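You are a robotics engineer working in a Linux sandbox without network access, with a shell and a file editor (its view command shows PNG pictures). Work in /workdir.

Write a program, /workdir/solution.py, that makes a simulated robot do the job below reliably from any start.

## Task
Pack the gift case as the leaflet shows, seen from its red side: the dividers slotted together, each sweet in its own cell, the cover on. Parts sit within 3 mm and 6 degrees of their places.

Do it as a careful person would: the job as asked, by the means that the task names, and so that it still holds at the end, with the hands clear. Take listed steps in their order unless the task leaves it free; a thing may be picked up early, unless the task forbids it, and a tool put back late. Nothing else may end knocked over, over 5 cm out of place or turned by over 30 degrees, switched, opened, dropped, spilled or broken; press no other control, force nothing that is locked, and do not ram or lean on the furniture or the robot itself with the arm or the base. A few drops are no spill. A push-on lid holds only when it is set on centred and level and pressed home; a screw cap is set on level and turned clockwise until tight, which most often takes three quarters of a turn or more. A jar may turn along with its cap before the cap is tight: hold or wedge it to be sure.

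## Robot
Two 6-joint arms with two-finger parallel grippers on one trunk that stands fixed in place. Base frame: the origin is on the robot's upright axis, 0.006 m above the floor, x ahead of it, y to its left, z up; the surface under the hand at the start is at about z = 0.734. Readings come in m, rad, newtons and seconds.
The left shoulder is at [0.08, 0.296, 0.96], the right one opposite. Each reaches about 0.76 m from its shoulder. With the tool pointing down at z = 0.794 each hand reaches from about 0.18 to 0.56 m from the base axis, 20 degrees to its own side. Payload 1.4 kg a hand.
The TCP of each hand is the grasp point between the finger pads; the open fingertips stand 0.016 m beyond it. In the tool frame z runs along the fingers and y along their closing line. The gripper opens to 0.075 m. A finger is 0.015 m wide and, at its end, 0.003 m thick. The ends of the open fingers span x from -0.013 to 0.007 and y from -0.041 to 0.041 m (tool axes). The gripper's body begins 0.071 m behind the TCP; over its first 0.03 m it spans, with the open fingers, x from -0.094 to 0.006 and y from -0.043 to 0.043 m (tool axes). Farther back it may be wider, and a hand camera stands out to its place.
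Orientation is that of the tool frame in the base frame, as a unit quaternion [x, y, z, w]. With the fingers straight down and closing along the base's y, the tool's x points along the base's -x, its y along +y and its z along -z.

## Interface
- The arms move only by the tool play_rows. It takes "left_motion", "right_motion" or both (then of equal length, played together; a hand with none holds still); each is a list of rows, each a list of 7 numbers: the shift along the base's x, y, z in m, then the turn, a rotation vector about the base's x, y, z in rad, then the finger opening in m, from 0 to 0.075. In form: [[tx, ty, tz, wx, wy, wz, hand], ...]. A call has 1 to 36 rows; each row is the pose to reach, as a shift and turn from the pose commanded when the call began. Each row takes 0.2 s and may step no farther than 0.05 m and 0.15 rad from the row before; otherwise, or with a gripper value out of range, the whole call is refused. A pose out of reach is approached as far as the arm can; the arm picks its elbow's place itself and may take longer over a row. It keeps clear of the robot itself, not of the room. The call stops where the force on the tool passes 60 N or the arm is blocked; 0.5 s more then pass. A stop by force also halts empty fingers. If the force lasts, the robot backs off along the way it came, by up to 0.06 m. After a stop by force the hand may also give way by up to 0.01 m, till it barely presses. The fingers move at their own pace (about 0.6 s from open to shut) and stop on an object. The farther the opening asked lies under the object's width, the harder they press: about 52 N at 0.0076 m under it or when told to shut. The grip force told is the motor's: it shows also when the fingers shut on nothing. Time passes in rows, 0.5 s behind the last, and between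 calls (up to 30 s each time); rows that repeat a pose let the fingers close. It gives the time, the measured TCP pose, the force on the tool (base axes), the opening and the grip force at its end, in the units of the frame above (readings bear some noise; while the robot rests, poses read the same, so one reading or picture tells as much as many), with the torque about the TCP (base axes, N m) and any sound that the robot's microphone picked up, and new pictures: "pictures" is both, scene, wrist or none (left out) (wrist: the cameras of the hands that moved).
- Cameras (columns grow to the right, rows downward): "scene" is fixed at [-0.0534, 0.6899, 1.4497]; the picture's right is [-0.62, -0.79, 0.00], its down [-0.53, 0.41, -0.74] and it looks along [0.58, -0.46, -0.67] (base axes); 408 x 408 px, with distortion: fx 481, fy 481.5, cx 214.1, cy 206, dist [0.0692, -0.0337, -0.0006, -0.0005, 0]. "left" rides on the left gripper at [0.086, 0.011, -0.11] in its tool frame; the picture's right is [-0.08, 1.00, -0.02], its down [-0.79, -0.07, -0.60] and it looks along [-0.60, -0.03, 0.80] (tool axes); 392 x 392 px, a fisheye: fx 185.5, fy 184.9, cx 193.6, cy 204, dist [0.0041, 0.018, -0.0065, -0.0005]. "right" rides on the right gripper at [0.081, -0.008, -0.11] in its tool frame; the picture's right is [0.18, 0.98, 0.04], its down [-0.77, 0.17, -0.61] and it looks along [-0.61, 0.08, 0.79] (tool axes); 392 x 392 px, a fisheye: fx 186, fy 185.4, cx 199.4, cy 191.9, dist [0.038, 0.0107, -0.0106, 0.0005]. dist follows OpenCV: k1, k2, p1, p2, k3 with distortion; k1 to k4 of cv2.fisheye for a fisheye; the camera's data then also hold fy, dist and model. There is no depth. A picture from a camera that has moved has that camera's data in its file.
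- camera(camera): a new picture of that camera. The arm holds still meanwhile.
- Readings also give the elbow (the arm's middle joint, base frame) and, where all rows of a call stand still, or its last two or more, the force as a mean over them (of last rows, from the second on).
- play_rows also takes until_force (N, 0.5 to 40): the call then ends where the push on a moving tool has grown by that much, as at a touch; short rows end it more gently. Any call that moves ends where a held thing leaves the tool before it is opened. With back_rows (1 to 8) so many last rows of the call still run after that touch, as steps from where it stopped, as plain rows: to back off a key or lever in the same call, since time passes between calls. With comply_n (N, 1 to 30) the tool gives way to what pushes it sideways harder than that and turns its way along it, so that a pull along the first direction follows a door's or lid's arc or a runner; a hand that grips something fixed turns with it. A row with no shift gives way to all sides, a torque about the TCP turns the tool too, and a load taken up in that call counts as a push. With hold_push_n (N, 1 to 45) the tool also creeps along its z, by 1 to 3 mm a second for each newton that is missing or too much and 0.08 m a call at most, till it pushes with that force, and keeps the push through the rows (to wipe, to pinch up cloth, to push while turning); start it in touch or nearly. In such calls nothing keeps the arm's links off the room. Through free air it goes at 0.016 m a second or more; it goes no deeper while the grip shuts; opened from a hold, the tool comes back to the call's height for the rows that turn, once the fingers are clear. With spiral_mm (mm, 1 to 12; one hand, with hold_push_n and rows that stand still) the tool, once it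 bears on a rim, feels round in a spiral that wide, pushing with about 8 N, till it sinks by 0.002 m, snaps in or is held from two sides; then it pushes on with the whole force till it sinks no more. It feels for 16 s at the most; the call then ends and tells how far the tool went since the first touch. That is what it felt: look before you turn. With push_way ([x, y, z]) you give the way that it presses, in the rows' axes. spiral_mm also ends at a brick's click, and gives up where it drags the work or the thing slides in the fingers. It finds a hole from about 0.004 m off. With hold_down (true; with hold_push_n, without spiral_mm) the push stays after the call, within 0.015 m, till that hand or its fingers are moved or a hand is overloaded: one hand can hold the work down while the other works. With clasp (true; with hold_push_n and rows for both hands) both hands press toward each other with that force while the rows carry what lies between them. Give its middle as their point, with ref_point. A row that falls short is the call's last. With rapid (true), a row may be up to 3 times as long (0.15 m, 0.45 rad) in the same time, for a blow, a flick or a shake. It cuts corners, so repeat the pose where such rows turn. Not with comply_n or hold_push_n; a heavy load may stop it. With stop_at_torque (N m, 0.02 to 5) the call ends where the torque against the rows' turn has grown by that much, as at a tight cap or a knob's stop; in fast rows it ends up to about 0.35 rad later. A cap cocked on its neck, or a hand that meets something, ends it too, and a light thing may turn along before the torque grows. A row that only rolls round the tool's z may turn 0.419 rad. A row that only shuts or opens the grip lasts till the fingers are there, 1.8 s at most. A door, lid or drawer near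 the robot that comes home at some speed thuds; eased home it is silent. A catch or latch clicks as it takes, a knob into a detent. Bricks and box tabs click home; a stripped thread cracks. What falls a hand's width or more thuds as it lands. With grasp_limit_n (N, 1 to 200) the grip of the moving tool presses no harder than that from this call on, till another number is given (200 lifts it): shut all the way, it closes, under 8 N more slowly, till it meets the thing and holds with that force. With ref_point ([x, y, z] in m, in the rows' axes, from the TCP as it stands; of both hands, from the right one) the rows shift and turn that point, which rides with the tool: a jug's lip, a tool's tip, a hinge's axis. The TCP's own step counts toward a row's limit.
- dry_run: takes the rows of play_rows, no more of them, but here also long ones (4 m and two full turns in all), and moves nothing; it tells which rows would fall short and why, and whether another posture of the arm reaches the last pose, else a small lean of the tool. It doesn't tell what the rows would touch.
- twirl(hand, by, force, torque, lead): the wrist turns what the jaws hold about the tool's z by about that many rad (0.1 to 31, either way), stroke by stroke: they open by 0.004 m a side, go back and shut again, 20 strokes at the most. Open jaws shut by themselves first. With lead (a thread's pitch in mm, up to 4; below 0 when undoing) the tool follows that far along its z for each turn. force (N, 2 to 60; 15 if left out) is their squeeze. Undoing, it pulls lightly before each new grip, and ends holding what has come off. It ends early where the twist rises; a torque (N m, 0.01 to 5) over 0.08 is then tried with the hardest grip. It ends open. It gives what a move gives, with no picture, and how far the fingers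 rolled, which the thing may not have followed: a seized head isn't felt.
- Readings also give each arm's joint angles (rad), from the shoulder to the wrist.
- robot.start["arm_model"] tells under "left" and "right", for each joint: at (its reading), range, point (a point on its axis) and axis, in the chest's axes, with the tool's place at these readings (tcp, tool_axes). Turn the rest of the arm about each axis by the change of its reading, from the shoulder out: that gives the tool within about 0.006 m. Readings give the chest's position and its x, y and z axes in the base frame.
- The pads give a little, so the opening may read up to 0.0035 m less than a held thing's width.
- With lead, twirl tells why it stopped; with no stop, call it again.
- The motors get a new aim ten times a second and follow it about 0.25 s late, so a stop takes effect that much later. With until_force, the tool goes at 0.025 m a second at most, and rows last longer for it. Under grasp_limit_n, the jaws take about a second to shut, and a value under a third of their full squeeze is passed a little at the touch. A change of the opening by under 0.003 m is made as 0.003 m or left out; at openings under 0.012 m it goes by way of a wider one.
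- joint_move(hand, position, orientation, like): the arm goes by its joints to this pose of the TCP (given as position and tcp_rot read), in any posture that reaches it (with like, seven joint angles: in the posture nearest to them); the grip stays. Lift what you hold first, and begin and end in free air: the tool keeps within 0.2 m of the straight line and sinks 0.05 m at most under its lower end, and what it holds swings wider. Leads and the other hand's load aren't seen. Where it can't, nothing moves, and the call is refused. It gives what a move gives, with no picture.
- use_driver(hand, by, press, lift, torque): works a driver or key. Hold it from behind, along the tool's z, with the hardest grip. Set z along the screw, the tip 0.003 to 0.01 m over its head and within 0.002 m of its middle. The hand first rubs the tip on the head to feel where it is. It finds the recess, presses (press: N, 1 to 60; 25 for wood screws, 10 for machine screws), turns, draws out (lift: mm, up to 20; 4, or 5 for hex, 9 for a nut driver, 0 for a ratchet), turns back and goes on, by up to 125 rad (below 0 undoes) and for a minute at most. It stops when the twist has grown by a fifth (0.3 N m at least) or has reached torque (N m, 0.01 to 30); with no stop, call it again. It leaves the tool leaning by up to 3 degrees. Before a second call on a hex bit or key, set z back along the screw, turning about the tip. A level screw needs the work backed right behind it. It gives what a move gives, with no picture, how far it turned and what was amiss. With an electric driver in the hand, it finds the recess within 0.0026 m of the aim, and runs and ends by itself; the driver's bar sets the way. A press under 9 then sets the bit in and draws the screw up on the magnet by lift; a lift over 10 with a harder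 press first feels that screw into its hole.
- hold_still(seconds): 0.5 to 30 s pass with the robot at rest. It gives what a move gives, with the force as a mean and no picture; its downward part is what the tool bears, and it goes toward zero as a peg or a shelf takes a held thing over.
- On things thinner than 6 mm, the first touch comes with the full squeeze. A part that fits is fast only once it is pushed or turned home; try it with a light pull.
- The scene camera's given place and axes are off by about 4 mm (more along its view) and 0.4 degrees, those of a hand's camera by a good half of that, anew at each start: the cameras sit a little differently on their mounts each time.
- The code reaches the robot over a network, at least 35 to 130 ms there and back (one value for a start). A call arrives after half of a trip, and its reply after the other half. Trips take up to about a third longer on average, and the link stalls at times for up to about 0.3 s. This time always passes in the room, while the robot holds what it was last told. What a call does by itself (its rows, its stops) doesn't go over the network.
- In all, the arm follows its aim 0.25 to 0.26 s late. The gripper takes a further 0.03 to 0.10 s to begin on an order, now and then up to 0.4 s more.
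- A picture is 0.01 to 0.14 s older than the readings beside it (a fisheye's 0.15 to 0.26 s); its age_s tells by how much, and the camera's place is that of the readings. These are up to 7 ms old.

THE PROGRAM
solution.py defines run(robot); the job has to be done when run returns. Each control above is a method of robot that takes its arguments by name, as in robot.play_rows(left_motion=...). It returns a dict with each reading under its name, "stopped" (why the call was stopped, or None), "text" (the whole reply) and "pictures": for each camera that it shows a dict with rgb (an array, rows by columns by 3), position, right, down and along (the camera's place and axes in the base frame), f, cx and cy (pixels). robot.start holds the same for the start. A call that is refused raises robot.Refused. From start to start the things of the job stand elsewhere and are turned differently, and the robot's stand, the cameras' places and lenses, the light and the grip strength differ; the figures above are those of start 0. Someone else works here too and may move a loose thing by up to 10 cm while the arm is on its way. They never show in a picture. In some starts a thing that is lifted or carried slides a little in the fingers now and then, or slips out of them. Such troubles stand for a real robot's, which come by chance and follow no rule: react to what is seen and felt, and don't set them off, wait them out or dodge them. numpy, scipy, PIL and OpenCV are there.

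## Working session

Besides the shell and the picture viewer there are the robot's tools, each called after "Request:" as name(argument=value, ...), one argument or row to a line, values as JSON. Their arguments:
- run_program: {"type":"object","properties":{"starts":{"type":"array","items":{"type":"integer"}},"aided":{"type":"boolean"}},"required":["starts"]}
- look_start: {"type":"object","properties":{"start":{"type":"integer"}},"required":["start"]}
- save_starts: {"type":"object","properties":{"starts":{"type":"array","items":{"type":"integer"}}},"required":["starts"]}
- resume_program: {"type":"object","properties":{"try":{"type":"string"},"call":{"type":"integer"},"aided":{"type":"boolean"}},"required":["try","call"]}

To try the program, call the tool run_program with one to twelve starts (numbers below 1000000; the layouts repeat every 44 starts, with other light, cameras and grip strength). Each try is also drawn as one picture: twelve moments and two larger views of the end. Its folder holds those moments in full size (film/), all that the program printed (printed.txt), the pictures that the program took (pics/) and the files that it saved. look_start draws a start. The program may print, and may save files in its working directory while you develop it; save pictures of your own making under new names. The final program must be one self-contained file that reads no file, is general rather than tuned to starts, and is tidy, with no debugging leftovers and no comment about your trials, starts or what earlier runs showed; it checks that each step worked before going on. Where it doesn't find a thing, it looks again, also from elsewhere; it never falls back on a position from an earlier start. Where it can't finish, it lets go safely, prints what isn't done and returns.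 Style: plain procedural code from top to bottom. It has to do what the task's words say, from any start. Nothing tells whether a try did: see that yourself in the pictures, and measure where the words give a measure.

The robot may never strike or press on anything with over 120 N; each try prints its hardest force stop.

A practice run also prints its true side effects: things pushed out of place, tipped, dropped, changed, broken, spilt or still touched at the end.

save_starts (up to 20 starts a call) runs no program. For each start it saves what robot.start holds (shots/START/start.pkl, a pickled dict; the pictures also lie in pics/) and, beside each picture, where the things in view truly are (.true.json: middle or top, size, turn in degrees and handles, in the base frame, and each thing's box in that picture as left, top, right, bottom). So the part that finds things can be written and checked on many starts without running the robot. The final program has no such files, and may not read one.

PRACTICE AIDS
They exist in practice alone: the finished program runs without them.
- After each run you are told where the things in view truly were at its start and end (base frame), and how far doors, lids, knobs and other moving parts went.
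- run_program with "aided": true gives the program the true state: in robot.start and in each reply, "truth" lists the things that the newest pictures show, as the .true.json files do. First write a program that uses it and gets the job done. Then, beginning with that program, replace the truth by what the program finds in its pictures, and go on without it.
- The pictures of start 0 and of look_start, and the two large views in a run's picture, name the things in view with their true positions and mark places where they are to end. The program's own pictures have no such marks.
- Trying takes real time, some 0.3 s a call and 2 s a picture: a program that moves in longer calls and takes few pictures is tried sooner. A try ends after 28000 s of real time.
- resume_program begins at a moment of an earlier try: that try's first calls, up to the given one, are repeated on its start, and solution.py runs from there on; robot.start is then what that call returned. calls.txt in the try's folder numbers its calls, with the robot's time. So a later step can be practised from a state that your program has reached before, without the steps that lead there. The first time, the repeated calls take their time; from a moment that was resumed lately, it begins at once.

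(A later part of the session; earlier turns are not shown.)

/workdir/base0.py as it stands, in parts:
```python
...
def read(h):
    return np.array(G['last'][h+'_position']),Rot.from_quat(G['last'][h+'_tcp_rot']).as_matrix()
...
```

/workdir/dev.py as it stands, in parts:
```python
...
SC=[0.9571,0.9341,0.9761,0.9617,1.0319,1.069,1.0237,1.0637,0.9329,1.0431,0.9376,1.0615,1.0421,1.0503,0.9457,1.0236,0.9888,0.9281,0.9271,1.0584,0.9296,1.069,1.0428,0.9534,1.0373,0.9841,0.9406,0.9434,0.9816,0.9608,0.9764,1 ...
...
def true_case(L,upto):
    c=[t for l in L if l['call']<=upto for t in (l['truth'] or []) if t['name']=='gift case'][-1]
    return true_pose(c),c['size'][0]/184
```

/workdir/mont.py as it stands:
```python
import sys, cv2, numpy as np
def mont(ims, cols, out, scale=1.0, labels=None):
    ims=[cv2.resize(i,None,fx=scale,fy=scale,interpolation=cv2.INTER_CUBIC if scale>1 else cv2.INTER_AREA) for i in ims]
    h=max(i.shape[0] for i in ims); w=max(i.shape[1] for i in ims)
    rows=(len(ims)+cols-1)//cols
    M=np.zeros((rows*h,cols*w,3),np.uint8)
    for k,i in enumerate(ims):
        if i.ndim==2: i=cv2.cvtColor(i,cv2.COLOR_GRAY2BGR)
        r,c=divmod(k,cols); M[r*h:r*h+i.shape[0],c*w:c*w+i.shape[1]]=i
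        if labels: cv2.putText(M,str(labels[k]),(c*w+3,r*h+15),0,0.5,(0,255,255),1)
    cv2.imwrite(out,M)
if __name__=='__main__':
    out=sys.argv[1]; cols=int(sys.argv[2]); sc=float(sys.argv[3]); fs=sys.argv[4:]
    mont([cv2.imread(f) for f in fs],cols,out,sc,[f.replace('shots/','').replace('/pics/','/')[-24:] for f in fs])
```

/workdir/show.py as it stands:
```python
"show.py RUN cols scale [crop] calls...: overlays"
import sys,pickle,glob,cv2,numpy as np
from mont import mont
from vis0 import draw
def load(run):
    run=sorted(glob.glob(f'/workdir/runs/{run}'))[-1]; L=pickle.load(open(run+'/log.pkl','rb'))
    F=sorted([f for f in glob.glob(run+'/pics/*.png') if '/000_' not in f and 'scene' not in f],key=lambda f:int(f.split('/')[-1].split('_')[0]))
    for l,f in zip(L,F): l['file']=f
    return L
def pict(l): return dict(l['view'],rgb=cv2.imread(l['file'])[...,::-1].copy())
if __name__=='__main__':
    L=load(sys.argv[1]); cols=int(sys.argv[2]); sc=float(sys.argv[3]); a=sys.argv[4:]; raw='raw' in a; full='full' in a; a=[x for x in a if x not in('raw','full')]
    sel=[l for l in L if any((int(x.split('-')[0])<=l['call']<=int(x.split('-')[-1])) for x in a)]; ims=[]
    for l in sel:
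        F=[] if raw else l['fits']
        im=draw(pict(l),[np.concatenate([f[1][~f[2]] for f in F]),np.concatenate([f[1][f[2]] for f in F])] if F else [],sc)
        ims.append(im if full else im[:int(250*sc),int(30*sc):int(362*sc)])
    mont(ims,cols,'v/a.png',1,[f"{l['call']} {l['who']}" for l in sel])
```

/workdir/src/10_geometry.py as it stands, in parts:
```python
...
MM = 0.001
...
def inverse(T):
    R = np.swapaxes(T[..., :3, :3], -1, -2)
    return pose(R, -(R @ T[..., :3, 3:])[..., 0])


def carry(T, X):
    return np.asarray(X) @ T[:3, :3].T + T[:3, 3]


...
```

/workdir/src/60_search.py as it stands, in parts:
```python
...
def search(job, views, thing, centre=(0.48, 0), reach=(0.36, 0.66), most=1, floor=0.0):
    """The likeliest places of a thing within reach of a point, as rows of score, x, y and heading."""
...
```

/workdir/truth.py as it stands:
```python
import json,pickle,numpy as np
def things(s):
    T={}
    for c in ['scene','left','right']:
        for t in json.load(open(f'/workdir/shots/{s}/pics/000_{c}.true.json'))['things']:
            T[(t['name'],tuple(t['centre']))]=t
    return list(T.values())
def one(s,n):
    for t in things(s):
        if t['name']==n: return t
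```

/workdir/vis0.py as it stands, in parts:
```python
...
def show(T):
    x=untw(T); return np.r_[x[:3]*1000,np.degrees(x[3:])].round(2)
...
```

```bash
cd /workdir && cat src/70_dividers.py
```

```text
# ---------------------------------------------------------------- dividers

def plan_divider(job, source, seat):
    """Chooses hand and grip so that both places are within reach with as little lean of the divider as can be."""
    pitch, offset, side, lean = np.meshgrid(np.arange(-20, 36, 5) * DEG, np.array([-54, 0, 54]) * mm(job),
                                            [0, np.pi], np.arange(-24, 25) * DEG, indexing="ij")
    hold = shift(offset, 0, DIVIDER_HEIGHT * mm(job) - 9 * MM) @ pointing(0, pitch) @ shift(z=-FINGERTIP)
    plans = []
    for hand in HANDS:
        costs = []
        for place, weight in ((source, 1.5), (seat, 1.0)):
            tools = place @ spin("z", side) @ spin("x", lean) @ hold
            room = np.min([joints_at(job, hand, shift(z=z) @ tools)[1] for z in (-0.005, 0.04)], 0)
            cost = weight * np.abs(lean) / DEG + 150 * np.maximum(0.02 - room, 0) + 1000 * (room < 0.005)
            costs.append(cost.reshape(*cost.shape[:2], -1))
        total = costs[0].min(2) + costs[1].min(2) + (np.abs(pitch - 5 * DEG) / (20 * DEG) + 40 * np.abs(offset))[..., 0, 0]
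        best = np.unravel_index(total.argmin(), total.shape)
        ways = [(side[best].flat[cost[best].argmin()], lean[best].flat[cost[best].argmin()]) for cost in costs]
        plans.append((total[best], hand, hold[best][0, 0], ways))
    cost, hand, hold, ways = min(plans, key=lambda plan: plan[0])
    DEBUG(job, "plan", hand, cost, SIX(hold), np.degrees(ways).ravel())
    if cost >= 1000:
        raise Trouble("a divider or its place is out of reach")
    return hand, hold, ways


def divider_leeway(along, across, up, roll, tilt, yaw):
    return np.diag(1 / np.r_[np.array([along, across, up]) * MM, np.array([roll, tilt, yaw]) * DEG] ** 2)


def in_jaws(held):
    """The nearest pose of a divider that lies flat between the fingers."""
    across = np.array([0, np.sign(held[1, 1]), 0])
    along = unit(held[:3, 0] * [1, 0, 1])
    return pose(np.c_[along, across, np.cross(along, across)], held[:3, 3] * [1, 0, 1])


def holds_sweets(job):
    return any(in_case(job, sweet["point"]) for sweet in job["sweets"])


def take_divider(job, hand, thing, source, lean, hold):
    """Grips the divider that stands at source in the rack or case and lifts it; gives its pose in tool axes."""
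    def grasp(height):
        return shift(z=height) @ on(job, thing, source) @ spin("x", lean) @ hold

    scene = rack_model(job) if thing == "rack" else case_model(job)
    opening = 0.013 if holds_sweets(job) else 0.02
    travel(job, hand, grasp(0.06), opening=opening)
    if not locate(job, look(job, hand), thing, scene):
        return None
    glide(job, hand, [grasp(0.02)])
    if not locate(job, look(job, hand), thing, scene):
        return None
    glide(job, hand, [grasp(0)], 0.005)
    steer(job, hand, grasp(0), (1.5 * MM, 1 * MM, 0.8 * DEG))
    if not seize(job, hand, 200, 1 * MM, 4.5 * MM):
        slacken(job, hand)
        let_go(job, hand, opening)
        return None
    locate(job, look(job, hand), thing, scene)
    held = in_jaws(inverse(tool_pose(job, hand)) @ on(job, thing, source))
    glide(job, hand, [grasp(0.012)], 0.002)
    glide(job, hand, [grasp(0.06)])
    return held


def watch_divider(job, hand, material, model, held):
    """Looks at the divider in the hand and at the case under it; gives its pose in tool axes, or None if it is gone."""
    if not job[hand]["holding"]:
        return None
    view = look(job, hand)
    fit = fit_held(job, view, model, in_jaws(held), divider_leeway(2, 0.4, 0.6, 0.4, 0.4, 0.4))
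    held = fit["pose"] if fit["share"] > 0.3 else held
    job[hand]["load"] = [carry(held, corners * mm(job)) for corners, _ in divider_solids(material)]
    locate(job, past_load(job, view), "case", case_model(job))
    return held


def fitting(job, hand, material, held, seat, lean):
    """What the steps of an insertion have in common. Its x axis points to the end of the divider that goes in first."""
    pivot = shift(z=DIVIDER_HEIGHT / 2 * mm(job) * (material == GOLD))
    fits = [{"hand": hand, "half": DIVIDER_LENGTH[material] / 2 * mm(job), "lean": pivot @ spin("x", way * lean) @ inverse(pivot),
             "seat": on(job, "case", seat) @ spin("z", angle), "held": held @ spin("z", angle), "trim": 0.0}
            for way, angle in ((1, 0), (-1, np.pi))]
    rooms = [joints_at(job, hand, tool_for(fit, np.array([0, 0, 0, 15, 27]) * MM))[1] for fit in fits]
    outward = [fit["seat"][:3, 0] @ unit(fit["seat"][:3, 3] - job[hand]["links"]["root"]) for fit in fits]
    return fits[np.argmax(np.minimum(rooms, 0.008) + 0.1 * MM * np.array(outward))]


def tool_for(fit, offsets):
    """The tool pose for five offsets of a divider from its seat: along it, sideways at both ends, upward at both ends."""
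    along, y1, y2, z1, z2 = np.moveaxis(offsets, -1, 0)
    tilts = spin("z", (y1 - y2) / 2 / fit["half"]) @ spin("y", (z2 - z1) / 2 / fit["half"]) @ fit["lean"]
    return fit["seat"] @ shift(along, (y1 + y2) / 2, (z1 + z2) / 2) @ tilts @ inverse(fit["held"])


def offsets_of(job, fit, joints=None):
    T = inverse(fit["seat"]) @ tool_pose(job, fit["hand"], joints) @ fit["held"]
    ends = T[..., :3, 3:] + T[..., :3, :1] * [fit["half"], -fit["half"]]
    return np.concatenate([T[..., :1, 3], ends[..., 1, :], ends[..., 2, :]], -1)


def work_in(job, fit, offsets, forces=(0, 0, 0, 0, 0), sway=(0, 0, 0, 0, 0)):
    """Aims at five offsets (mm), adds forces (N) along them and sways to and fro (mm); gives the offsets reached.

    Where friction leaves the part out of line, a sideways force is built up until it is in line again.
    """
    hand = fit["hand"]
    slopes = (offsets_of(job, fit, job[hand]["joints"] + 1e-5 * np.eye(6)) - offsets_of(job, fit)) / 1e-5
    swing = np.outer(np.interp(np.arange(25 if np.any(sway) else 1), [0, 6, 18, 24], [0, 1, -1, 0]), sway)
    for run_up in (7, 3, 3, 3, 3, 3):
        pushes = forces + swing / 3 + fit["trim"] * np.array([0, 1, 1, 0, 0])
        path = joints_at(job, hand, tool_for(fit, (offsets + swing) * MM))[0] + pushes @ slopes.T / JOINT_STIFFNESS
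        play(job, hand, np.r_[np.linspace(aimed_joints(job, hand), path[0], run_up)[1:-1], path])
        now, swing = offsets_of(job, fit) / MM, swing[:1]
        DEBUG(job, "now" if abs(now[1:3].mean()) < 1.8 else "  off", np.array(offsets), np.array(sway), fit["trim"], now)
        if abs(now[1:3].mean()) < 1.8:
            break
        fit["trim"] = np.clip(fit["trim"] - 0.06 * now[1:3].mean(), -2.5, 2.5)
    return now


def enter_grooves(job, fit, deeper=0):
    """Slides the leading end along the wall into its groove, then the other end over the rim into its own."""
    rim = (CASE_TOP - CASE_FLOOR) * mm(job) / MM
    low = rim - np.clip(0.7 / (abs(fit["lean"][2, 1]) + 0.01), 3, 9) - deeper
    work_in(job, fit, [-5, 0, 0, rim + 3, rim + 15])
    steer(job, fit["hand"], tool_for(fit, np.array([-5, 0, 0, low, rim + 6]) * MM), (1.5 * MM, 1 * MM, 0.6 * DEG), 4)
    DEBUG(job, "now", offsets_of(job, fit) / MM)
    for wide in (1.8, 2.4, 3):
        rode_over = work_in(job, fit, [0, 0, 0, low, rim + 5], [1.4, 0, 0, 0, 0], [0, wide, wide / 3, 0, 0])[0] > 7.5
        if rode_over:
            return deeper < 5 and enter_grooves(job, fit, deeper + 2.5)
        if work_in(job, fit, [0.5, 0, 0, low, rim - 3], [0.8, 0, 0, 0, -1], [0, 0, wide, 0, 0])[3:].max() < rim - 2.5:
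            return True
    return False


def enter_notches(job, fit):
    """Slides the tilted divider lengthwise until it straddles the two below it, then sideways into their notches."""
    top = DIVIDER_HEIGHT * mm(job) / MM
    work_in(job, fit, [-3, 0, 0, top + 4, top + 14])
    steer(job, fit["hand"], tool_for(fit, np.array([-3, 0, 0, top - 3, top + 7]) * MM), (1.5 * MM, 1.5 * MM, 0.6 * DEG), 3)
    DEBUG(job, "now", offsets_of(job, fit) / MM)
    for wide in (2, 3, 4, 5):
        now = work_in(job, fit, [0, 0, 0, top - 8, top], [0.5, 0, 0, -1.2, -0.6], [wide, 0, 0, 0, 0])
        if now[3:].mean() < top - 4.5:
            break
    else:
        return False
    for sway in ((2.5, 2.5), (5, 3), (3, 5), (6, 6)):
        now = work_in(job, fit, [0, 0, 0, top / 2 - 5, top / 2 - 1], [0.5, 0, 0, -1, -1], [0, *sway, 0, 0])
        if now[3:].mean() < top / 2 - 4.5:
            return True
    return False


def push_home(job, fit):
    """Pushes a divider down as far as its lean allows, and tells whether it then stands in line with its seat."""
    goal = max((CASE_TOP - CASE_FLOOR) * mm(job) / MM - 1 / (abs(fit["lean"][2, 1]) + 0.01), 0)
    now = offsets_of(job, fit) / MM
    for wide in (0, 0, 1, 1, 2, 3):
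        level = max(now[3:].mean() - 7, goal)
        now = work_in(job, fit, [0, 0, 0, level, level], [0, 0, 0, -1, -1], [wide / 2, wide, wide, 0, 0])
        if now[3:].max() < goal + 2 and abs(now[1:3]).max() < 3.5:
            return True
    return False


def divider_in(job, view, slot):
    """The material of the divider in a slot of the rack, or None: its top shows, or it hides the slot's dark line."""
    def looks(y, z, x=range(-75, 76, 5)):
        points = carry(place, box(x, y, [z]) * mm(job))
        return np.median(sample(view["looks"], pixels(job, view, points)).reshape(len(x), len(y), 3), 0)

    place = on(job, "rack", slot_pose(slot))
    red, blue, bright = (looks(range(-3, 4), DIVIDER_HEIGHT) - looks([0], RACK_SEAT, (-96, -93, 93, 96))).T
    slanting = abs(unit(carry(inverse(place), eye_pose(job, view)[:3, 3])[1:])[0]) > 0.45
    hidden = slanting and looks((-5, 5), RACK_SEAT)[:, 2].min() - looks((-1, 0, 1), RACK_SEAT)[:, 2].min() < 0.35
    return GREEN if red.min() < -0.33 else GOLD if hidden or np.minimum(-blue, bright - blue).max() > 0.15 else None


def spot_rack(job, hand, swing):
    """Finds the rack afresh and reads which divider stands in each slot. Tells whether it was about where it should be."""
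    expected, slots = thing_pose(job, "rack")[:3, 3], range(len(RACK_SLOTS))
    view = look_at(job, hand, expected, 0.22, swing, 24)
    job["racked"] = dict.fromkeys(slots, OTHER)
    if not find(job, [view], "rack", rack_model(job), centre=expected, reach=0.13):
        find(job, look_round(job), "rack", rack_model(job))
        return False
    job["racked"] = {slot: divider_in(job, view, slot) for slot in slots if divider_in(job, view, slot)}
    DEBUG(job, "slots", job["racked"])
    return np.linalg.norm(thing_pose(job, "rack")[:3, 3] - expected) < 0.04


def inspect_divider(job, hand, material, seat, distance):
    """Looks along a seat, then across it; gives the pose in the case (mm) of the divider at or near it, or None."""
    round_it = [(corners, OTHER if own == OTHER else ANYTHING) for corners, own in placed(case_and_contents(job), inverse(seat))]
    model = make_model(divider_solids(material) + round_it, 2, ANYTHING)
    way = carry(inverse(on(job, "case", seat)), job[hand]["links"]["root"])
    standing, stiffness = seat, divider_leeway(1, 4, 6, 4, 3, 2)
    for angle, slant in ((0, 20), (np.pi / 2, 44)):
        swing = np.clip(wrap(angle - np.arctan2(way[1], way[0]), np.pi), -1, 1)
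        view = look_at(job, hand, on(job, "case", seat)[:3, 3], distance, swing, slant)
        locate(job, view, "case", case_model(job))
        fit = fit_held(job, view, model, inverse(tool_pose(job, hand)) @ on(job, "case", standing), stiffness)
        standing, stiffness = within(job, "case", tool_pose(job, hand) @ fit["pose"]), stiffness + fit["information"] / 8
        DEBUG(job, "inspect", fit["share"], to_six(inverse(seat) @ standing) * [1, 1, 1, 57, 57, 57], REL(["divider"]))
    return standing if fit["share"] > 0.45 else None


def is_home(job, seat, standing):
    """Whether a divider is down in its seat. Between sweets it shows less clearly, and can only have been dragged up."""
    ends = box((-80, 80), [0], [DIVIDER_HEIGHT / 2])
    off = carry(inverse(seat) @ standing, ends) - ends
    return off[:, 2].max() < 3 and abs(off).max() < (8 if holds_sweets(job) else 3)


def insert_divider(job, hand, material, held, seat, lean):
    """Carries a divider to the case and works it in. One that had to be held leaning drops home when it is let go."""
    model = make_model(divider_solids(material), 2, ANYTHING)
    travel(job, hand, on(job, "case", seat) @ shift(z=0.06) @ spin("x", lean) @ inverse(held))
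    for attempt in range(10):
        glide(job, hand, [on(job, "case", seat) @ shift(z=0.036) @ spin("x", lean) @ inverse(held)], 0.003)
        held = watch_divider(job, hand, material, model, held)
        if held is None:
            break
        DEBUG(job, "try")
        fit = fitting(job, hand, material, held, seat, lean)
        entered = enter_grooves(job, fit) if material == GREEN else enter_notches(job, fit)
        DEBUG(job, "result", entered, REL(["divider"]))
        if entered and push_home(job, fit):
            break
    slacken(job, hand)
    let_go(job, hand, 0.013)


def pack_divider(job, number):
    """Slots a divider in. Once it has left the rack, it is looked for in the case first, and set right if need be."""
    material, seat = DIVIDER_SEATS[number]
    taken = number in job["packed"]
    job["packed"].discard(number)
    needed = sum(DIVIDER_SEATS[k][0] == material for k in range(len(DIVIDER_SEATS)) if k not in job["packed"])
    hand = plan_divider(job, on(job, "rack", slot_pose(1)), on(job, "case", seat))[0]
    for attempt in range(10):
        thing, source = "case", inspect_divider(job, hand, material, seat, 0.17 + 0.02 * (attempt % 3)) if taken else None
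        if source is None:
            spotted = spot_rack(job, hand, (0, 0.6, -0.6)[attempt % 3])
            slots = [slot for slot in job["racked"] if spotted and job["racked"][slot] == material]
            if len(slots) < (needed if taken else 1):
                continue
            job["visited"].append(min(slots, key=job["visited"].count))
            thing, source = "rack", slot_pose(job["visited"][-1])
        elif is_home(job, seat, source):
            job["packed"].add(number)
            return
        hand, hold, ((side, lean), (seat_side, seat_lean)) = plan_divider(job, on(job, thing, source), on(job, "case", seat))
        make_way(job, hand)
        held = take_divider(job, hand, thing, source @ spin("z", side), lean, hold)
        if held is not None:
            taken = True
            insert_divider(job, hand, material, held, seat @ spin("z", seat_side), seat_lean)
    raise Trouble("a divider could not be found, taken or slotted in")
```

```bash
cd /workdir && cat src/80_sweets.py src/85_cover.py
```

```text
# ---------------------------------------------------------------- sweets

# The opening (mm) at which the fingers just hold each kind; the softer it is, the more it gives.
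SWEET_GRIPS = {BEEHIVE: 34.1, RUM: 34.1, JAM: 34.9, MARZIPAN: 34.3, PUNCH: 33.8}
SAME_CELL = 0.014


def cell_point(job, cell):
    row, column = cell
    return on(job, "case", shift((row - 1) * CELL, (1 - column) * CELL, CASE_FLOOR))[:3, 3]


def sweet_model(job, sweet, T):
    """The model of a sweet at a pose in the base frame, with the things near it that may hide part of it."""
    near = case_and_dividers(job)
    for other in job["sweets"]:
        if other is not sweet and not other["lost"]:
            near += placed(sweet_solids(other["kind"]), within(job, "case", shift(*other["point"])))
    near = [(corners, CLUTTER) for corners, _ in placed(near, inverse(within(job, "case", T)))
            if (corners.min(0) < 50).all() and (corners.max(0) > [-50, -50, 13]).all()]
    return make_model(sweet_solids(sweet["kind"]) + near, 3, CLUTTER)


def sweet_hold(job, pitch):
    """The tool's pose from the foot of a sweet: low enough to hold it, high enough not to drag a divider up."""
    return shift(z=12.5 * mm(job) + 2 * MM) @ pointing(0, pitch) @ shift(z=2 * MM - FINGERTIP)


def clearance(job, sweet, tools, opening):
    """How far the fingers keep from the cells' walls and from the other sweets."""
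    outline = [[x, side * (opening / 2 / MM + thick), 16 - up] for up, thick in ((0, 3), (8, 4), (16, 5), (24, 6.5), (32, 8), (48, 15))
               for x in (6, -up / 2, -6 - 0.9 * up) for side in (1, -1)]
    points = np.array(outline) * MM @ np.swapaxes(tools[..., :3, :3], -1, -2) + tools[..., None, :3, 3]
    X = carry(inverse(thing_pose(job, "case")), points) / mm(job)
    square = abs(X[..., :2]).max(-1)
    aside = np.where(square < 1.5 * CELL, (CELL - DIVIDER_THICKNESS) / 2 - abs(wrap(X[..., :2], CELL)).max(-1), square - CASE_OUTER)
    gaps = [np.maximum(aside, X[..., 2] - CASE_TOP - 1)]
    for other in job["sweets"]:
        if other is not sweet:
            X = (points - other["point"]) / mm(job)
            gaps.append(np.maximum(np.hypot(X[..., 0], X[..., 1]) - SWEET_RADIUS, X[..., 2] - SWEET_HEIGHT))
    return np.min(gaps, (0, -1)) * mm(job)


def sweet_opening(job, point):
    return 35 * mm(job) + (2 if in_case(job, point) else 4) * FINGER_STEP


def plan_sweet(job, sweet, source, goal, hands=HANDS):
    """The best way to carry a sweet upright between two points: its cost, the hand, its pitch and its yaw at both ends."""
    pitch, yaw = np.meshgrid(np.arange(0, 49, 4) * DEG, np.arange(-120, 121, 7.5) * DEG + place_of(job, "case")[3], indexing="ij")
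    plans = []
    for hand in hands:
        costs = []
        for point in (source, goal):
            tools = shift(*point) @ spin("z", yaw) @ sweet_hold(job, pitch)
            joints, room = joints_at(job, hand, tools)
            room = np.minimum(room, joints_at(job, hand, shift(z=0.05) @ tools)[1])
            tight = np.maximum(4 - clearance(job, sweet, tools, sweet_opening(job, point)) / MM, 0)
            twist = abs(joints[..., 4] - np.pi / 2) + 0.3 * abs(joints[..., 5])
            costs.append(0.15 * tight ** 2 + twist + 150 * np.maximum(0.03 - room, 0) + 2000 * (room < 0.006))
        if np.linalg.norm(goal - source) <= SAME_CELL:
            costs = [np.mean(costs, 0)] * 2
        total = costs[0].min(1) + costs[1].min(1) + ((pitch[:, 0] / DEG - 12) / 15) ** 2 + 2 * (hand != job["working"])
        best = total.argmin()
        plans.append((total[best], hand, pitch[best, 0], *(yaw[best, cost[best].argmin()] for cost in costs)))
    return min(plans)


def next_move(job, sweet, cell, hands=HANDS):
    """Where to carry a sweet next, and how: to its cell, or to an empty one from where the other hand can take it on."""
    source, goal = sweet["point"], cell_point(job, cell)
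    plan = plan_sweet(job, sweet, source, goal, hands)
    moves = [(plan[0], goal, plan)]
    if plan[0] > 25:
        for between_cell in np.ndindex(3, 3):
            stop = cell_point(job, between_cell)
            if min(np.linalg.norm(other["point"] - stop) for other in job["sweets"]) > 0.03:
                plan = plan_sweet(job, sweet, source, stop, hands)
                cost = plan[0] + plan_sweet(job, sweet, stop, goal)[0] + 10 * (job["order"][between_cell] == sweet["kind"])
                moves.append((cost, stop, plan))
    return min(moves, key=lambda move: move[0])


def stands_there(job, view, sweet):
    """Makes a sweet the item, and tells whether its model fits near its recorded place."""
    floor, doubt = (CASE_FLOOR, 0) if in_case(job, sweet["point"]) else (TRAY_FLOOR, 1 * MM)
    suppose(job, "item", [*sweet["point"][:2], floor * mm(job), 0], [4 * MM, 4 * MM, doubt, 0])
    sweet["lost"] = not locate(job, view, "item", sweet_model(job, sweet, thing_pose(job, "item")), 0.55)
    if not sweet["lost"]:
        sweet["point"], sweet["not at"] = thing_pose(job, "item")[:3, 3], []
    return not sweet["lost"]


def spot_sweet(job, hand, sweet):
    """Looks down on a sweet. Tells whether it stands about where it should; if not, it is searched for."""
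    expected = sweet["point"].copy()
    for distance, swing in ((0.18, 0), (0.2, 0.7), (0.28, -0.7)):
        view = look_at(job, best_eye(job, hand, expected), expected + [0, 0, 0.015], distance, swing)
        if in_case(job, expected):
            locate(job, view, "case", case_model(job))
            if stands_there(job, view, sweet):
                return True
        sweet["lost"] = True
        note_sweets(job, [view], centre=expected, reach=0.16)
        if np.linalg.norm(sweet["point"] - expected) > 0.025:
            return False
        if stands_there(job, view, sweet):
            return True
    sweet["not at"] = sweet["not at"][-1:] + [expected]
    note_sweets(job, look_round(job))
    return False


def take_sweet(job, hand, sweet, yaw, pitch):
    """Grips the item softly; gives its pose in tool axes, or None."""
    def grasp(height):
        return shift(z=height) @ thing_pose(job, "item") @ spin("z", yaw) @ sweet_hold(job, pitch)

    def look_again():
        view = look(job, hand)
        if in_case(job, sweet["point"]):
            locate(job, view, "case", case_model(job))
        return locate(job, view, "item", sweet_model(job, sweet, thing_pose(job, "item")), 0.5)

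    opening = sweet_opening(job, sweet["point"])
    make_way(job, hand)
    travel(job, hand, grasp(0.055), opening=opening, grasp_limit_n=200)
    glide(job, hand, [grasp(0.03)])
    if look_again():
        steer(job, hand, grasp(0.017), (1.2 * MM, 2.5 * MM, 1 * DEG), 3)
        ease(job, hand, grasp(0.001))
        look_again()
        if (tool_pose(job, hand) - grasp(0))[2, 3] < 6 * MM:
            steer(job, hand, grasp(0), (1.2 * MM, 0.8 * MM, 1 * DEG), 3)
            DEBUG(job, "grasp", SIX(inverse(grasp(0)) @ tool_pose(job, hand))[:2], (tool_pose(job, hand) - grasp(0))[2, 3] / MM)
            if pinch(job, hand, SWEET_GRIPS[sweet["kind"]] * mm(job), opening):
                held = inverse(tool_pose(job, hand)) @ thing_pose(job, "item") @ spin("z", yaw)
                return shift(y=-held[1, 3]) @ held
    let_go(job, hand, opening)
    return None


def watch_sweet(job, hand, sweet, held):
    """Looks at the sweet in the hand and at the case under it; gives its pose in tool axes."""
    view, model = look(job, hand), sweet_model(job, sweet, tool_pose(job, hand) @ held)
    fit = fit_held(job, view, model, held, leeway(np.array([1, 0.4, 1.5]) * MM, np.array([0.2, 0.2, 0.01]) * DEG))
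    held = fit["pose"] if fit["share"] > 0.5 else held
    job[hand]["load"] = [carry(held, lathe([(SWEET_RADIUS, 0), (SWEET_RADIUS, SWEET_HEIGHT)], 8) * mm(job))]
    locate(job, past_load(job, view), "case", case_model(job), 0.3)
    return held


def put_sweet(job, hand, sweet, held, goal, yaw):
    """Brings the gripped sweet to just over a point on the floor of the case, unless it slips out on the way."""
    def over(height):
        return shift(z=height) @ thing_pose(job, "case") @ spot @ inverse(held)

    def slipped():
        sweet["point"][:2] = (tool_pose(job, hand) @ held)[:2, 3]
        return not job[hand]["holding"]

    spot = inverse(thing_pose(job, "case")) @ shift(*goal) @ spin("z", yaw)
    if np.linalg.norm(goal - sweet["point"]) > SAME_CELL:
        rise(job, hand, 0.055, 0.004)
        if slipped():
            return
        travel(job, hand, over(0.05))
        if slipped():
            return
        glide(job, hand, [over(0.036)], 0.004)
        held = watch_sweet(job, hand, sweet, held)
        steer(job, hand, over(0.025), (1.5 * MM, 3 * MM, 1 * DEG))
        if slipped():
            return
        ease(job, hand, over(0.006))
    else:
        steer(job, hand, over(0.004), (1 * MM, 1.5 * MM, 1.5 * DEG), 4)
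    held = watch_sweet(job, hand, sweet, held)
    for height in (0.0025, 0.004):
        if slipped() or steer(job, hand, over(height), (0.6 * MM, 1.5 * MM, 1.5 * DEG), 4):
            break
    DEBUG(job, "now", SIX(inverse(over(0) @ held) @ tool_pose(job, hand) @ held))


def pack_sweet(job, cell, tolerance):
    """Brings a sweet of the right kind to a cell, and shifts it there until it is seen to stand in the middle."""
    kind = job["order"][cell]
    choice = [sweet for sweet in job["sweets"] if sweet["cell"] == cell]
    choice = choice or [sweet for sweet in job["sweets"] if sweet["kind"] == kind and sweet["cell"] is None]
    sweet = min(choice, key=lambda sweet: next_move(job, sweet, cell)[0] + 500 * sweet["lost"])
    sweet["cell"] = cell
    for attempt in range(12):
        hand = next_move(job, sweet, cell)[2][1]
        if not spot_sweet(job, hand, sweet):
            continue
        off = np.linalg.norm((sweet["point"] - cell_point(job, cell))[:2])
        DEBUG(job, "result", cell, kind, (carry(inverse(thing_pose(job, "case")), sweet["point"]) / mm(job)).round(1), off / MM, NEAR(sweet["point"]))
        if off < tolerance:
            return
        tolerance = min(tolerance + 0.15 * MM * (off < SAME_CELL), 2.6 * MM)
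        cost, goal, (_, _, pitch, yaw, goal_yaw) = next_move(job, sweet, cell, [hand])
        DEBUG(job, "plan", hand, cost, np.degrees([pitch, yaw, goal_yaw]), goal - cell_point(job, cell))
        held = take_sweet(job, hand, sweet, yaw, pitch) if cost < 1000 else None
        if held is not None:
            put_sweet(job, hand, sweet, held, goal, goal_yaw)
            let_go(job, hand, 35 * mm(job) + 5 * MM)
    raise Trouble("a sweet could not be found, reached or set in its cell")


# ---------------------------------------------------------------- the cover

def cover_hold(job, pitch):
    return shift(z=(COVER_TOP - 5) * mm(job)) @ pointing(0, pitch) @ shift(z=8 * MM - FINGERTIP)


def plan_cover(job, source, hands=HANDS):
    """The best way to carry the cover by its knob: its cost, the hand, the tool's pose on the cover, and its seat."""
    pitch, yaw, quarter = np.meshgrid(np.arange(10, 57, 2) * DEG, np.arange(0, 360, 5) * DEG, np.arange(4) * np.pi / 2, indexing="ij")
    hold, seat = spin("z", yaw) @ cover_hold(job, pitch), shift(z=COVER_SEAT) @ spin("z", quarter)
    plans = []
    for hand in hands:
        cost = ((pitch / DEG - 22) / 15) ** 2
        for tools in (source @ hold, on(job, "case", seat) @ hold):
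            joints, room = joints_at(job, hand, tools)
            room = np.minimum(room, joints_at(job, hand, shift(z=0.05) @ tools)[1])
            twist = abs(joints[..., 4] - np.pi / 2) + 0.3 * abs(joints[..., 5])
            cost = cost + twist + 200 * np.maximum(0.03 - room, 0) + 1000 * (room < 0.004)
        best = np.unravel_index(cost.argmin(), cost.shape)
        plans.append((cost[best], hand, hold[best], seat[best]))
    return min(plans, key=lambda plan: plan[0])


def spot_cover(job, hand, model):
    """Looks at the cover from two sides and makes it the item. Tells whether it was found about where it should be."""
    def view_from(swing, slant):
        view = look_at(job, hand, job["cover"] + [0, 0, floor + 0.03], 0.195, swing, slant)
        if inside:
            locate(job, view, "case", case_model(job), 0.25)
        return view

    inside = in_case(job, job["cover"])
    floor = COVER_SEAT * mm(job) * inside
    view = view_from(0.7, 16)
    score, x, y, _ = search(job, [view], "cover", job["cover"], 0.14, floor=floor)[0]
    DEBUG(job, "cover", score, x, y)
    if score < 0.4 and not inside:
        job["cover"][:2] = search(job, look_round(job), "cover")[0, 1:3]
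        return False
    if score >= 0.4:
        moved, job["cover"][:2] = np.linalg.norm(job["cover"][:2] - [x, y]), (x, y)
        if moved > 0.03:
            return False
    _, x, y, yaw = search(job, [view], "band", job["cover"], 0.012, floor=floor)[0]
    place = [*job["cover"][:2], floor, place_of(job, "case")[3]] if inside else [x, y, floor, yaw]
    suppose(job, "item", place, [5 * MM, 5 * MM, 4 * MM * inside, 2 * DEG])
    return locate(job, view, "item", model) and locate(job, view_from(-0.7, 44 if inside else 16), "item", model)


def take_cover(job, hand, model, hold):
    """Grips the cover by its knob and lifts it; gives its pose in tool axes, or None."""
    def grasp(height):
        return shift(z=height) @ thing_pose(job, "item") @ hold

    travel(job, hand, grasp(0.06), opening=0.045)
    for height in (0.025, 0.002):
        glide(job, hand, [grasp(height)], 0.005)
        if not locate(job, look(job, hand), "item", model, 0.3):
            rise(job, hand, 0.05)
            return None
    steer(job, hand, grasp(0), (1.2 * MM, 1.2 * MM, 0.8 * DEG))
    if not seize(job, hand, 30, 20 * mm(job), 30 * mm(job)):
        let_go(job, hand, 0.045)
        return None
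    held = inverse(tool_pose(job, hand)) @ thing_pose(job, "item")
    glide(job, hand, [grasp(0.035)], 0.004)
    ease(job, hand, grasp(0.068 - place_of(job, "item")[2]))
    return held


def watch_cover(job, hand, model, held):
    """Looks at the cover in the hand and at the case through it; gives its pose in tool axes, or None if it is gone."""
    if not job[hand]["holding"]:
        return None
    view = look(job, hand)
    fit = fit_held(job, view, model, held, leeway(1.2 * MM, 1 * DEG, [0, 0, COVER_TOP * MM]))
    locate(job, view, "case", case_model(job), 0.25)
    return fit["pose"] if fit["share"] > 0.4 else held


def seat_cover(job, hand, held, seat):
    """Lowers the cover onto the rim, rocks it until it slips over, and presses it home."""
    fit = {"hand": hand, "half": CASE_OUTER * mm(job), "lean": np.eye(4), "seat": on(job, "case", seat), "held": held, "trim": 0.0}
    rim = (CASE_TOP - COVER_SEAT) * mm(job) / MM
    steer(job, hand, tool_for(fit, np.array([0, 0, 0, rim + 5, rim + 5]) * MM), (0.8 * MM, 3 * MM, 0.5 * DEG))
    ease(job, hand, tool_for(fit, np.array([0, 0, 0, 2, 2]) * MM))
    DEBUG(job, "now", offsets_of(job, fit) / MM)
    for sway in ((0, 0, 0), (3, 0, 0), (0, 3, 3), (0, 3, -3), (4, 4, 4), (4, -4, -4), (0, 5, -5)):
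        if work_in(job, fit, [0, 0, 0, 0, 0], [0, 0, 0, -1, -1], [*sway, 0, 0])[3:].mean() < 1.5:
            return work_in(job, fit, [0, 0, 0, 0, 0], [0, 0, 0, -5, -5])[3:].mean() < 1.5
    return False


def lay_cover(job, hand, model, held, seat):
    """Carries the cover to the case and seats it, unless it slips out on the way."""
    def over(height):
        return shift(z=height + sag) @ on(job, "case", seat) @ inverse(held)

    sag = (aimed_pose(job, hand) - tool_pose(job, hand))[2, 3]
    for attempt in range(4):
        if not job[hand]["holding"]:
            return
        if attempt == 0:
            travel(job, hand, over(0.047))
        else:
            glide(job, hand, [over(0.015)])
        job["cover"][:2] = (tool_pose(job, hand) @ held)[:2, 3]
        held = watch_cover(job, hand, model, held)
        DEBUG(job, "try")
        if held is None or attempt and seat_cover(job, hand, held, seat):
            return


def put_cover(job):
    model = make_model(cover_solids(), 4, ANYTHING)
    for attempt in range(8):
        hand = plan_cover(job, shift(*job["cover"]))[1]
        if not spot_cover(job, hand, model):
            continue
        off = place_of(job, "item") - place_of(job, "case") - [0, 0, COVER_SEAT * mm(job), 0]
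        DEBUG(job, "result", off * [1000, 1000, 1000, 57.3], REL(["cover"]))
        if abs(off[:3]).max() < 2.5 * MM and abs(wrap(off[3], np.pi / 2)) < 2 * DEG:
            return
        cost, _, hold, seat = plan_cover(job, thing_pose(job, "item"), [hand])
        DEBUG(job, "plan", hand, cost, SIX(hold))
        held = take_cover(job, hand, model, hold) if cost < 1000 else None
        if held is not None:
            lay_cover(job, hand, model, held, seat)
            slacken(job, hand)
            let_go(job, hand, 0.045)
    raise Trouble("the cover could not be found, reached or seated")
```

```bash
cd /workdir && ls runs | tail -22; for r in runs/036_*; do echo $r; grep -h -E "inspect|STEP" $r/dbg.txt | cut -c1-150 | tail -8; done 2>/dev/null | head -90
```

```text
035_start9
036_start0
036_start2
036_start20
036_start25
036_start34
036_start36
036_start7
036_start9
037_start20
037_start34
038_start34
039_start0
039_start20
039_start34
040_start20
040_start34
040_start9
041_start0
041_start2
041_start20
041_start34
runs/036_start0
[868] STEP last check of the packing
[870] inspect 0.2562 [ 0.01  2.29 -1.57 -1.21 -0.1   1.27] [('gold ', [-1, 29, 15], 0), ('gold ', [-1, -28, 15], 4), ('green', [27, 1, 15], 0), ('gree
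[872] inspect 0.6433 [ 0.3   1.74  3.73 -3.77 -1.17  1.28] [('gold ', [-1, 29, 15], 0), ('gold ', [-1, -28, 15], 4), ('green', [27, 1, 15], 0), ('gree
[1054] inspect 0.2911 [ 0.16 -0.16  0.61 -0.74  0.56  0.02] [('gold ', [1, 28, 15], 0), ('gold ', [1, -29, 15], 0), ('green', [28, 0, 15], 0), ('green
[1056] inspect 0.6209 [ 0.28 -0.46  0.92 -1.2  -0.22  0.06] [('gold ', [1, 28, 15], 0), ('gold ', [1, -29, 15], 0), ('green', [28, 0, 15], 0), ('green
[1058] inspect 0.2805 [-0.04  2.13 -1.63 -0.78 -0.12  0.82] [('gold ', [1, 28, 15], 0), ('gold ', [1, -29, 15], 0), ('green', [28, 0, 15], 0), ('green
[1060] inspect 0.6258 [-0.05  1.69  2.01 -2.38 -0.66  0.7 ] [('gold ', [1, 28, 15], 0), ('gold ', [1, -29, 15], 0), ('green', [28, 0, 15], 0), ('green
[1114] STEP cover
runs/036_start2
[580] STEP middle row of sweets
[930] STEP front row of sweets
[1088] STEP last check of the packing
[1091] inspect 0.4522 [-0.02 -0.16  2.49  0.44  0.93 -0.06] [('gold ', [1, 28, 15], 0), ('gold ', [0, -28, 15], 2), ('green', [29, 0, 15], 0), ('green
[1093] inspect 0.6587 [ 0.53  0.29 -0.7   0.64  0.12 -0.02] [('gold ', [1, 28, 15], 0), ('gold ', [0, -28, 15], 2), ('green', [29, 0, 15], 0), ('green
[1095] inspect 0.2577 [ 0.01 -0.04  1.19 -0.02 -0.36 -0.17] [('gold ', [1, 28, 15], 0), ('gold ', [0, -28, 15], 2), ('green', [29, 0, 15], 0), ('green
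[1097] inspect 0.6623 [ 0.32  1.08 -1.21  3.2   0.14 -0.37] [('gold ', [1, 28, 15], 0), ('gold ', [0, -28, 15], 2), ('green', [29, 0, 15], 0), ('green
[1226] STEP cover
runs/036_start20
[410] STEP middle row of sweets
[553] STEP front row of sweets
[747] STEP last check of the packing
[750] inspect 0.3059 [ 0.09 -1.17  2.68  0.4  -0.73 -0.18] [('gold ', [-1, 28, 15], 0), ('gold ', [-1, -29, 15], 0), ('green', [28, -1, 15], 0), ('gre
[752] inspect 0.5748 [-0.16 -0.65  0.48  2.83 -1.04 -0.76] [('gold ', [-1, 28, 15], 0), ('gold ', [-1, -29, 15], 0), ('green', [28, -1, 15], 0), ('gre
[754] inspect 0.2644 [ 0.07 -0.89  2.06  0.31 -0.58 -0.51] [('gold ', [-1, 28, 15], 0), ('gold ', [-1, -29, 15], 0), ('green', [28, -1, 15], 0), ('gre
[756] inspect 0.5354 [ 0.33 -0.78 -0.36  2.58 -0.86 -1.21] [('gold ', [-1, 28, 15], 0), ('gold ', [-1, -29, 15], 0), ('green', [28, -1, 15], 0), ('gre
[774] STEP cover
runs/036_start25
[408] STEP middle row of sweets
[567] STEP front row of sweets
[767] STEP last check of the packing
[771] inspect 0.6915 [-0.63 -0.29  2.26  0.33 -0.25  0.06] [('green', [29, 1, 15], 0), ('green', [-29, 0, 15], 0), ('gold ', [0, 29, 15], 0), ('gold '
[773] inspect 0.6094 [-0.13 -1.01 -1.26 -1.47 -0.06  0.18] [('green', [29, 1, 15], 0), ('green', [-29, 0, 15], 0), ('gold ', [0, 29, 15], 0), ('gold '
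[775] inspect 0.5545 [-0.56 -0.25  2.18  0.15 -0.16  0.37] [('green', [29, 1, 15], 0), ('green', [-29, 0, 15], 0), ('gold ', [0, 29, 15], 0), ('gold '
[777] inspect 0.6434 [-0.37 -0.81 -0.74 -1.29 -0.14  0.46] [('green', [29, 1, 15], 0), ('green', [-29, 0, 15], 0), ('gold ', [0, 29, 15], 0), ('gold '
[795] STEP cover
runs/036_start34
[136] inspect 0.7205 [ 0.02  0.65 -0.17 -0.12 -0.25  0.  ] [('green', [29, 1, 15], 0), ('green', [-28, 0, 15], 0), ('gold ', [0, 29, 15], 0)]
[138] inspect 0.7399 [ 0.2   1.17 -0.63  1.2  -0.33  0.04] [('green', [29, 1, 15], 0), ('green', [-28, 0, 15], 0), ('gold ', [0, 29, 15], 0)]
[138] STEP gold divider
[172] inspect 0.7833 [-0.48  1.05  0.94  1.26 -1.3  -0.26] [('green', [29, 1, 15], 0), ('green', [-28, 0, 15], 0), ('gold ', [0, 29, 15], 0), ('gold '
[174] inspect 0.7774 [ 0.24  0.96 -0.75  0.96 -0.3  -0.32] [('green', [29, 1, 15], 0), ('green', [-28, 0, 15], 0), ('gold ', [0, 29, 15], 0), ('gold '
[174] STEP back row of sweets
[374] STEP middle row of sweets
[568] STEP front row of sweets
runs/036_start36
[690] STEP last check of the packing
[692] inspect 0.3211 [ 0.05  3.03  2.37  0.24  0.1  -0.3 ] [('gold ', [-1, 29, 16], 0), ('gold ', [-1, -28, 16], 3), ('green', [27, 0, 16], 0), ('gree
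[694] inspect 0.5972 [-0.05  2.33  2.81 -3.08  0.21 -0.33] [('gold ', [-1, 29, 16], 0), ('gold ', [-1, -28, 16], 3), ('green', [27, 0, 16], 0), ('gree
[731] inspect 0.1444 [ 0.01  1.09  1.56 -0.36 -0.36 -0.87] [('gold ', [1, 27, 16], 0), ('gold ', [1, -29, 16], 2), ('green', [29, -1, 16], 0), ('green
[733] inspect 0.5912 [-0.51  0.93  2.28 -2.32  0.32 -0.33] [('gold ', [1, 27, 16], 0), ('gold ', [1, -29, 16], 2), ('green', [29, -1, 16], 0), ('green
[736] inspect 0.5463 [-0.01  3.95  1.38  1.48 -0.13  0.02] [('gold ', [1, 27, 16], 0), ('gold ', [1, -29, 16], 2), ('green', [29, -1, 16], 0), ('green
[738] inspect 0.5846 [ 0.3   4.35 -4.62  2.07  0.17 -0.12] [('gold ', [1, 27, 16], 0), ('gold ', [1, -29, 16], 2), ('green', [29, -1, 16], 0), ('green
[810] STEP cover
runs/036_start7
[345] STEP middle row of sweets
[474] STEP front row of sweets
[687] STEP last check of the packing
[689] inspect 0.4444 [ 0.14  0.2   1.75  0.34  0.04 -0.66] [('gold ', [1, 29, 15], 2), ('gold ', [0, -27, 15], 0), ('green', [28, 1, 15], 0), ('green'
[691] inspect 0.6986 [ 1.26 -0.76 -1.49 -2.05 -0.05 -0.51] [('gold ', [1, 29, 15], 2), ('gold ', [0, -27, 15], 0), ('green', [28, 1, 15], 0), ('green'
[693] inspect 0.378 [ 0.02 -0.05  2.8   0.03  0.93 -0.91] [('gold ', [1, 29, 15], 2), ('gold ', [0, -27, 15], 0), ('green', [28, 1, 15], 0), ('green',
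[695] inspect 0.7078 [ 0.56 -0.62 -0.55 -1.7   0.09 -0.76] [('gold ', [1, 29, 15], 2), ('gold ', [0, -27, 15], 0), ('green', [28, 1, 15], 0), ('green'
[713] STEP cover
runs/036_start9
[541] STEP middle row of sweets
[676] STEP front row of sweets
[1041] STEP last check of the packing
[1043] inspect 0.8108 [ 0.01  0.16  1.64 -0.03 -0.53 -0.42] [('green', [28, 0, 15], 0), ('green', [-28, 0, 15], 1), ('gold ', [-1, 29, 15], 0), ('gold
[1045] inspect 0.6777 [-0.06  1.2  -0.3   3.07 -0.52 -0.51] [('green', [28, 0, 15], 0), ('green', [-28, 0, 15], 1), ('gold ', [-1, 29, 15], 0), ('gold
[1047] inspect 0.6059 [-0.37  0.15  4.06 -0.04  1.25 -0.42] [('green', [28, 0, 15], 0), ('green', [-28, 0, 15], 1), ('gold ', [-1, 29, 15], 0), ('gold
[1049] inspect 0.6855 [-0.21  1.42 -1.04  3.04 -0.49 -0.55] [('green', [28, 0, 15], 0), ('green', [-28, 0, 15], 1), ('gold ', [-1, 29, 15], 0), ('gold
[1067] STEP cover
```

```bash
cd /workdir && cat t5.py; python3 t5.py $(ls runs | grep -E "^03[0-6]") 2>&1 | cut -c1-200 | tail -40
```

```text
exec(open('dev.py').read())
for run in sys.argv[1:]:
    L=show.load(run); s=SC[int(run.split('start')[1])%44]*MM; out=[]
    for l in L:
        if l['call']<100: continue
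        W,_=true_case(L,l['call']); bad=[]
        for t in l['truth']:
            if t['name'] in('gold divider','green divider'):
                p=carry(inverse(W),t['centre'])/s
                if abs(p[:2]).max()<60 and (p[2]>16.6 or t['tilt']>2): bad.append(f"{t['name'][:2]}{p[1]:.0f}z{p[2]:.0f}t{t['tilt']}")
        out.append(f"{l['call']}{l['view']['hand'][0]}{l['who'][0]}:"+','.join(bad) if bad else '.')
    print(run,' '.join(out))
Traceback (most recent call last):
  File "/workdir/t5.py", line 3, in <module>
    L=show.load(run); s=SC[int(run.split('start')[1])%44]*MM; out=[]
  File "/workdir/show.py", line 6, in load
    run=sorted(glob.glob(f'/workdir/runs/{run}'))[-1]; L=pickle.load(open(run+'/log.pkl','rb'))
                                                                     ~~~~^^^^^^^^^^^^^^^^^^^^^
FileNotFoundError: [Errno 2] No such file or directory: '/workdir/runs/030_start0/log.pkl'
```

```bash
cd /workdir && for r in $(ls runs | grep -E "^0(2[5-9]|3[0-6])"); do [ -f runs/$r/log.pkl ] && echo $r; done > /tmp/rl; python3 t5.py $(cat /tmp/rl) 2>&1 | sed 's/\( \.\)\{3,\}/ …/g' | cut -c1-260; df -h /workdir | tail -1
```

```text
035_start20 …
035_start36 …
035_start9 …
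036_start0 … 139lw:gr2z60t0 … 174lw:go27z59t1 190ll:go27z20t8,gr-0z26t8 192ll:go27z20t8,gr-0z26t8 194lt:go27z20t8,gr-0z26t8 196lt:go27z20t8,gr-0z26t8 200lt:go28z20t8,gr1z26t8 205lw:go28z56t0 … 242rw:go-31z56t1 … 321lw:go-28z15t6 339ll:go-28z15t6 341ll:go-28z15
036_start2 105rw:gr-1z50t13 130rw:gr1z52t13 148rw:gr-1z48t13 … 189rw:gr0z55t1 … 226rw:go27z57t0 … 264rw:go-30z58t1 … 332rl:go-30z15t6 335rl:go-30z15t6 339rl:go-30z15t6 351rw:go-29z15t6 362rl:go-29z15t6 365ll:go-29z15t6 368ll:go-29z15t6 371ll:go-29z15t6 409lw:g
036_start20 102rw:gr-3z52t1 … 147rw:go25z62t1 … 180rw:go-28z61t1 …
036_start25 102lw:gr1z50t0 114lw:gr2z49t1 … 149lw:go27z56t1 … 183lw:go-29z57t1 …
036_start34 … 117rw:go26z52t0 … 153rw:go-28z53t0 … 529rl:go28z15t3 532rl:go28z15t3 536rl:go28z15t3 551rw:go28z15t3 568rl:go28z15t3 571ll:go28z15t3 574ll:go28z15t3 578ll:go28z15t3 591lw:go28z15t3 594lw:go28z15t3 608rl:go28z15t3 611rl:go28z15t3 …
036_start36 … 125lw:go27z59t1 … 159rw:go-28z56t0 … 308ll:go-28z15t3 311ll:go-28z15t3 315ll:go-28z15t3 337lw:go-28z15t5 349ll:go28z15t5 351ll:go28z15t5 354ll:go28z15t5 358ll:go28z15t5 372lw:go28z15t5 377lw:go28z15t5 388ll:go28z15t5 390ll:go28z15t5 393ll:go28z15
036_start7 … 123lw:go26z55t1 … 156lw:go-29z55t0 …
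036_start9 … 119rw:go28z56t0 … 156rw:go-26z55t0 … 403rw:go-28z15t4 420rl:go-28z15t4 423ll:go-28z15t4 428rl:go-28z15t4 433rl:go-28z15t4 447rw:go-28z15t4 450rw:go-28z15t4 465rl:go-28z15t4 468rl:go-28z15t4 472rl:go-28z15t4 484rw:go-28z15t4 502rl:go-28z15t4 505rl:
/dev/vda        252G  4.6G   77G   6% /
```

```bash
cd /workdir && cat > t28.py <<'EOF'
exec(open('dev.py').read())
import re
for run in sys.argv[1:]:
    txt=open(f'runs/{run}/dbg.txt').read()
    m=re.search(r'\[(\d+)\] STEP back row',txt)
    if not m: continue
    c0=int(m.group(1))
    L=show.load(run); s=SC[int(run.split('start')[1])%44]*MM; zs=[];ts=[];last=None
    for l in L:
        if l['call']<c0: continue
        W,_=true_case(L,l['call']); now=[]
        for t in l['truth']:
            if t['name'] in('gold divider','green divider'):
                p=carry(inverse(W),t['centre'])/s
                zs.append(p[2]); ts.append(t['tilt']); now.append(t['tilt'])
        if len(now)==4: last=now
    print(run,'max z %.1f'%max(zs),'max tilt',max(ts),'last',last)
EOF
python3 t28.py $(cat /tmp/rl); grep -h END runs/036_start36/dbg.txt | cut -c1-900; cat x.py | head -50
```

```text
036_start0 max z 52.2 max tilt 6 last [0, 0, 0, 0]
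036_start2 max z 15.4 max tilt 6 last [0, 0, 0, 0]
036_start20 max z 15.1 max tilt 0 last [0, 0, 0, 0]
036_start25 max z 15.2 max tilt 1 last [0, 0, 0, 0]
036_start34 max z 15.3 max tilt 3 last [0, 0, 0, 0]
036_start36 max z 54.7 max tilt 5 last [0, 0, 0, 1]
036_start7 max z 15.0 max tilt 2 last [0, 0, 0, 0]
036_start9 max z 15.3 max tilt 5 last [0, 0, 0, 1]
[854] END [('marzi', [0, -1, 20], 0), ('gift ', [0, 0, 13], 0), ('gold ', [0, 27, 16], 0), ('gold ', [0, -29, 16], 1), ('jam b', [55, -56, 17], 0), ('jam b', [-57, 57, 17], 0), ('rum b', [-57, 1, 20], 0), ('rum b', [-1, 54, 20], 0), ('punch', [56, -1, 19], 0), ('punch', [0, -57, 19], 0), ('beehi', [54, 57, 20], 0), ('beehi', [-59, -56, 20], 0), ('green', [28, -1, 16], 0), ('green', [-28, -1, 16], 0), ('clear', [1, 1, 42], 0)]
def TRUE(n,k=0): return DSTATE['truth'][n][k]
def INCASE(t):
    c=TRUE('gift case'); W=shift(*c['centre'][:2],c['foot_top_z'][0])@spin('z',(c['yaw']+90)*DEG); return carry(inverse(W),t['centre'])/(c['size'][0]/184)
def REL(names):
    if 'gift case' not in DSTATE['truth']: return []
    return [(t['name'][:5],INCASE(t).round().astype(int).tolist(),t['tilt']) for n in DSTATE['truth'] for t in DSTATE['truth'][n] if any(x in n for x in names) and abs(INCASE(t)).max()<100]
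def NEAR(p):
    if 'gift case' not in DSTATE['truth']: return ''
    t=min([t for n in DSTATE['truth'] for t in DSTATE['truth'][n] if n[:3] in ('bee','pun','jam','rum','mar')],key=lambda t:np.linalg.norm(t['centre']-p)); return (t['name'][:5],INCASE(t).round(1).tolist(),t['tilt'])
```

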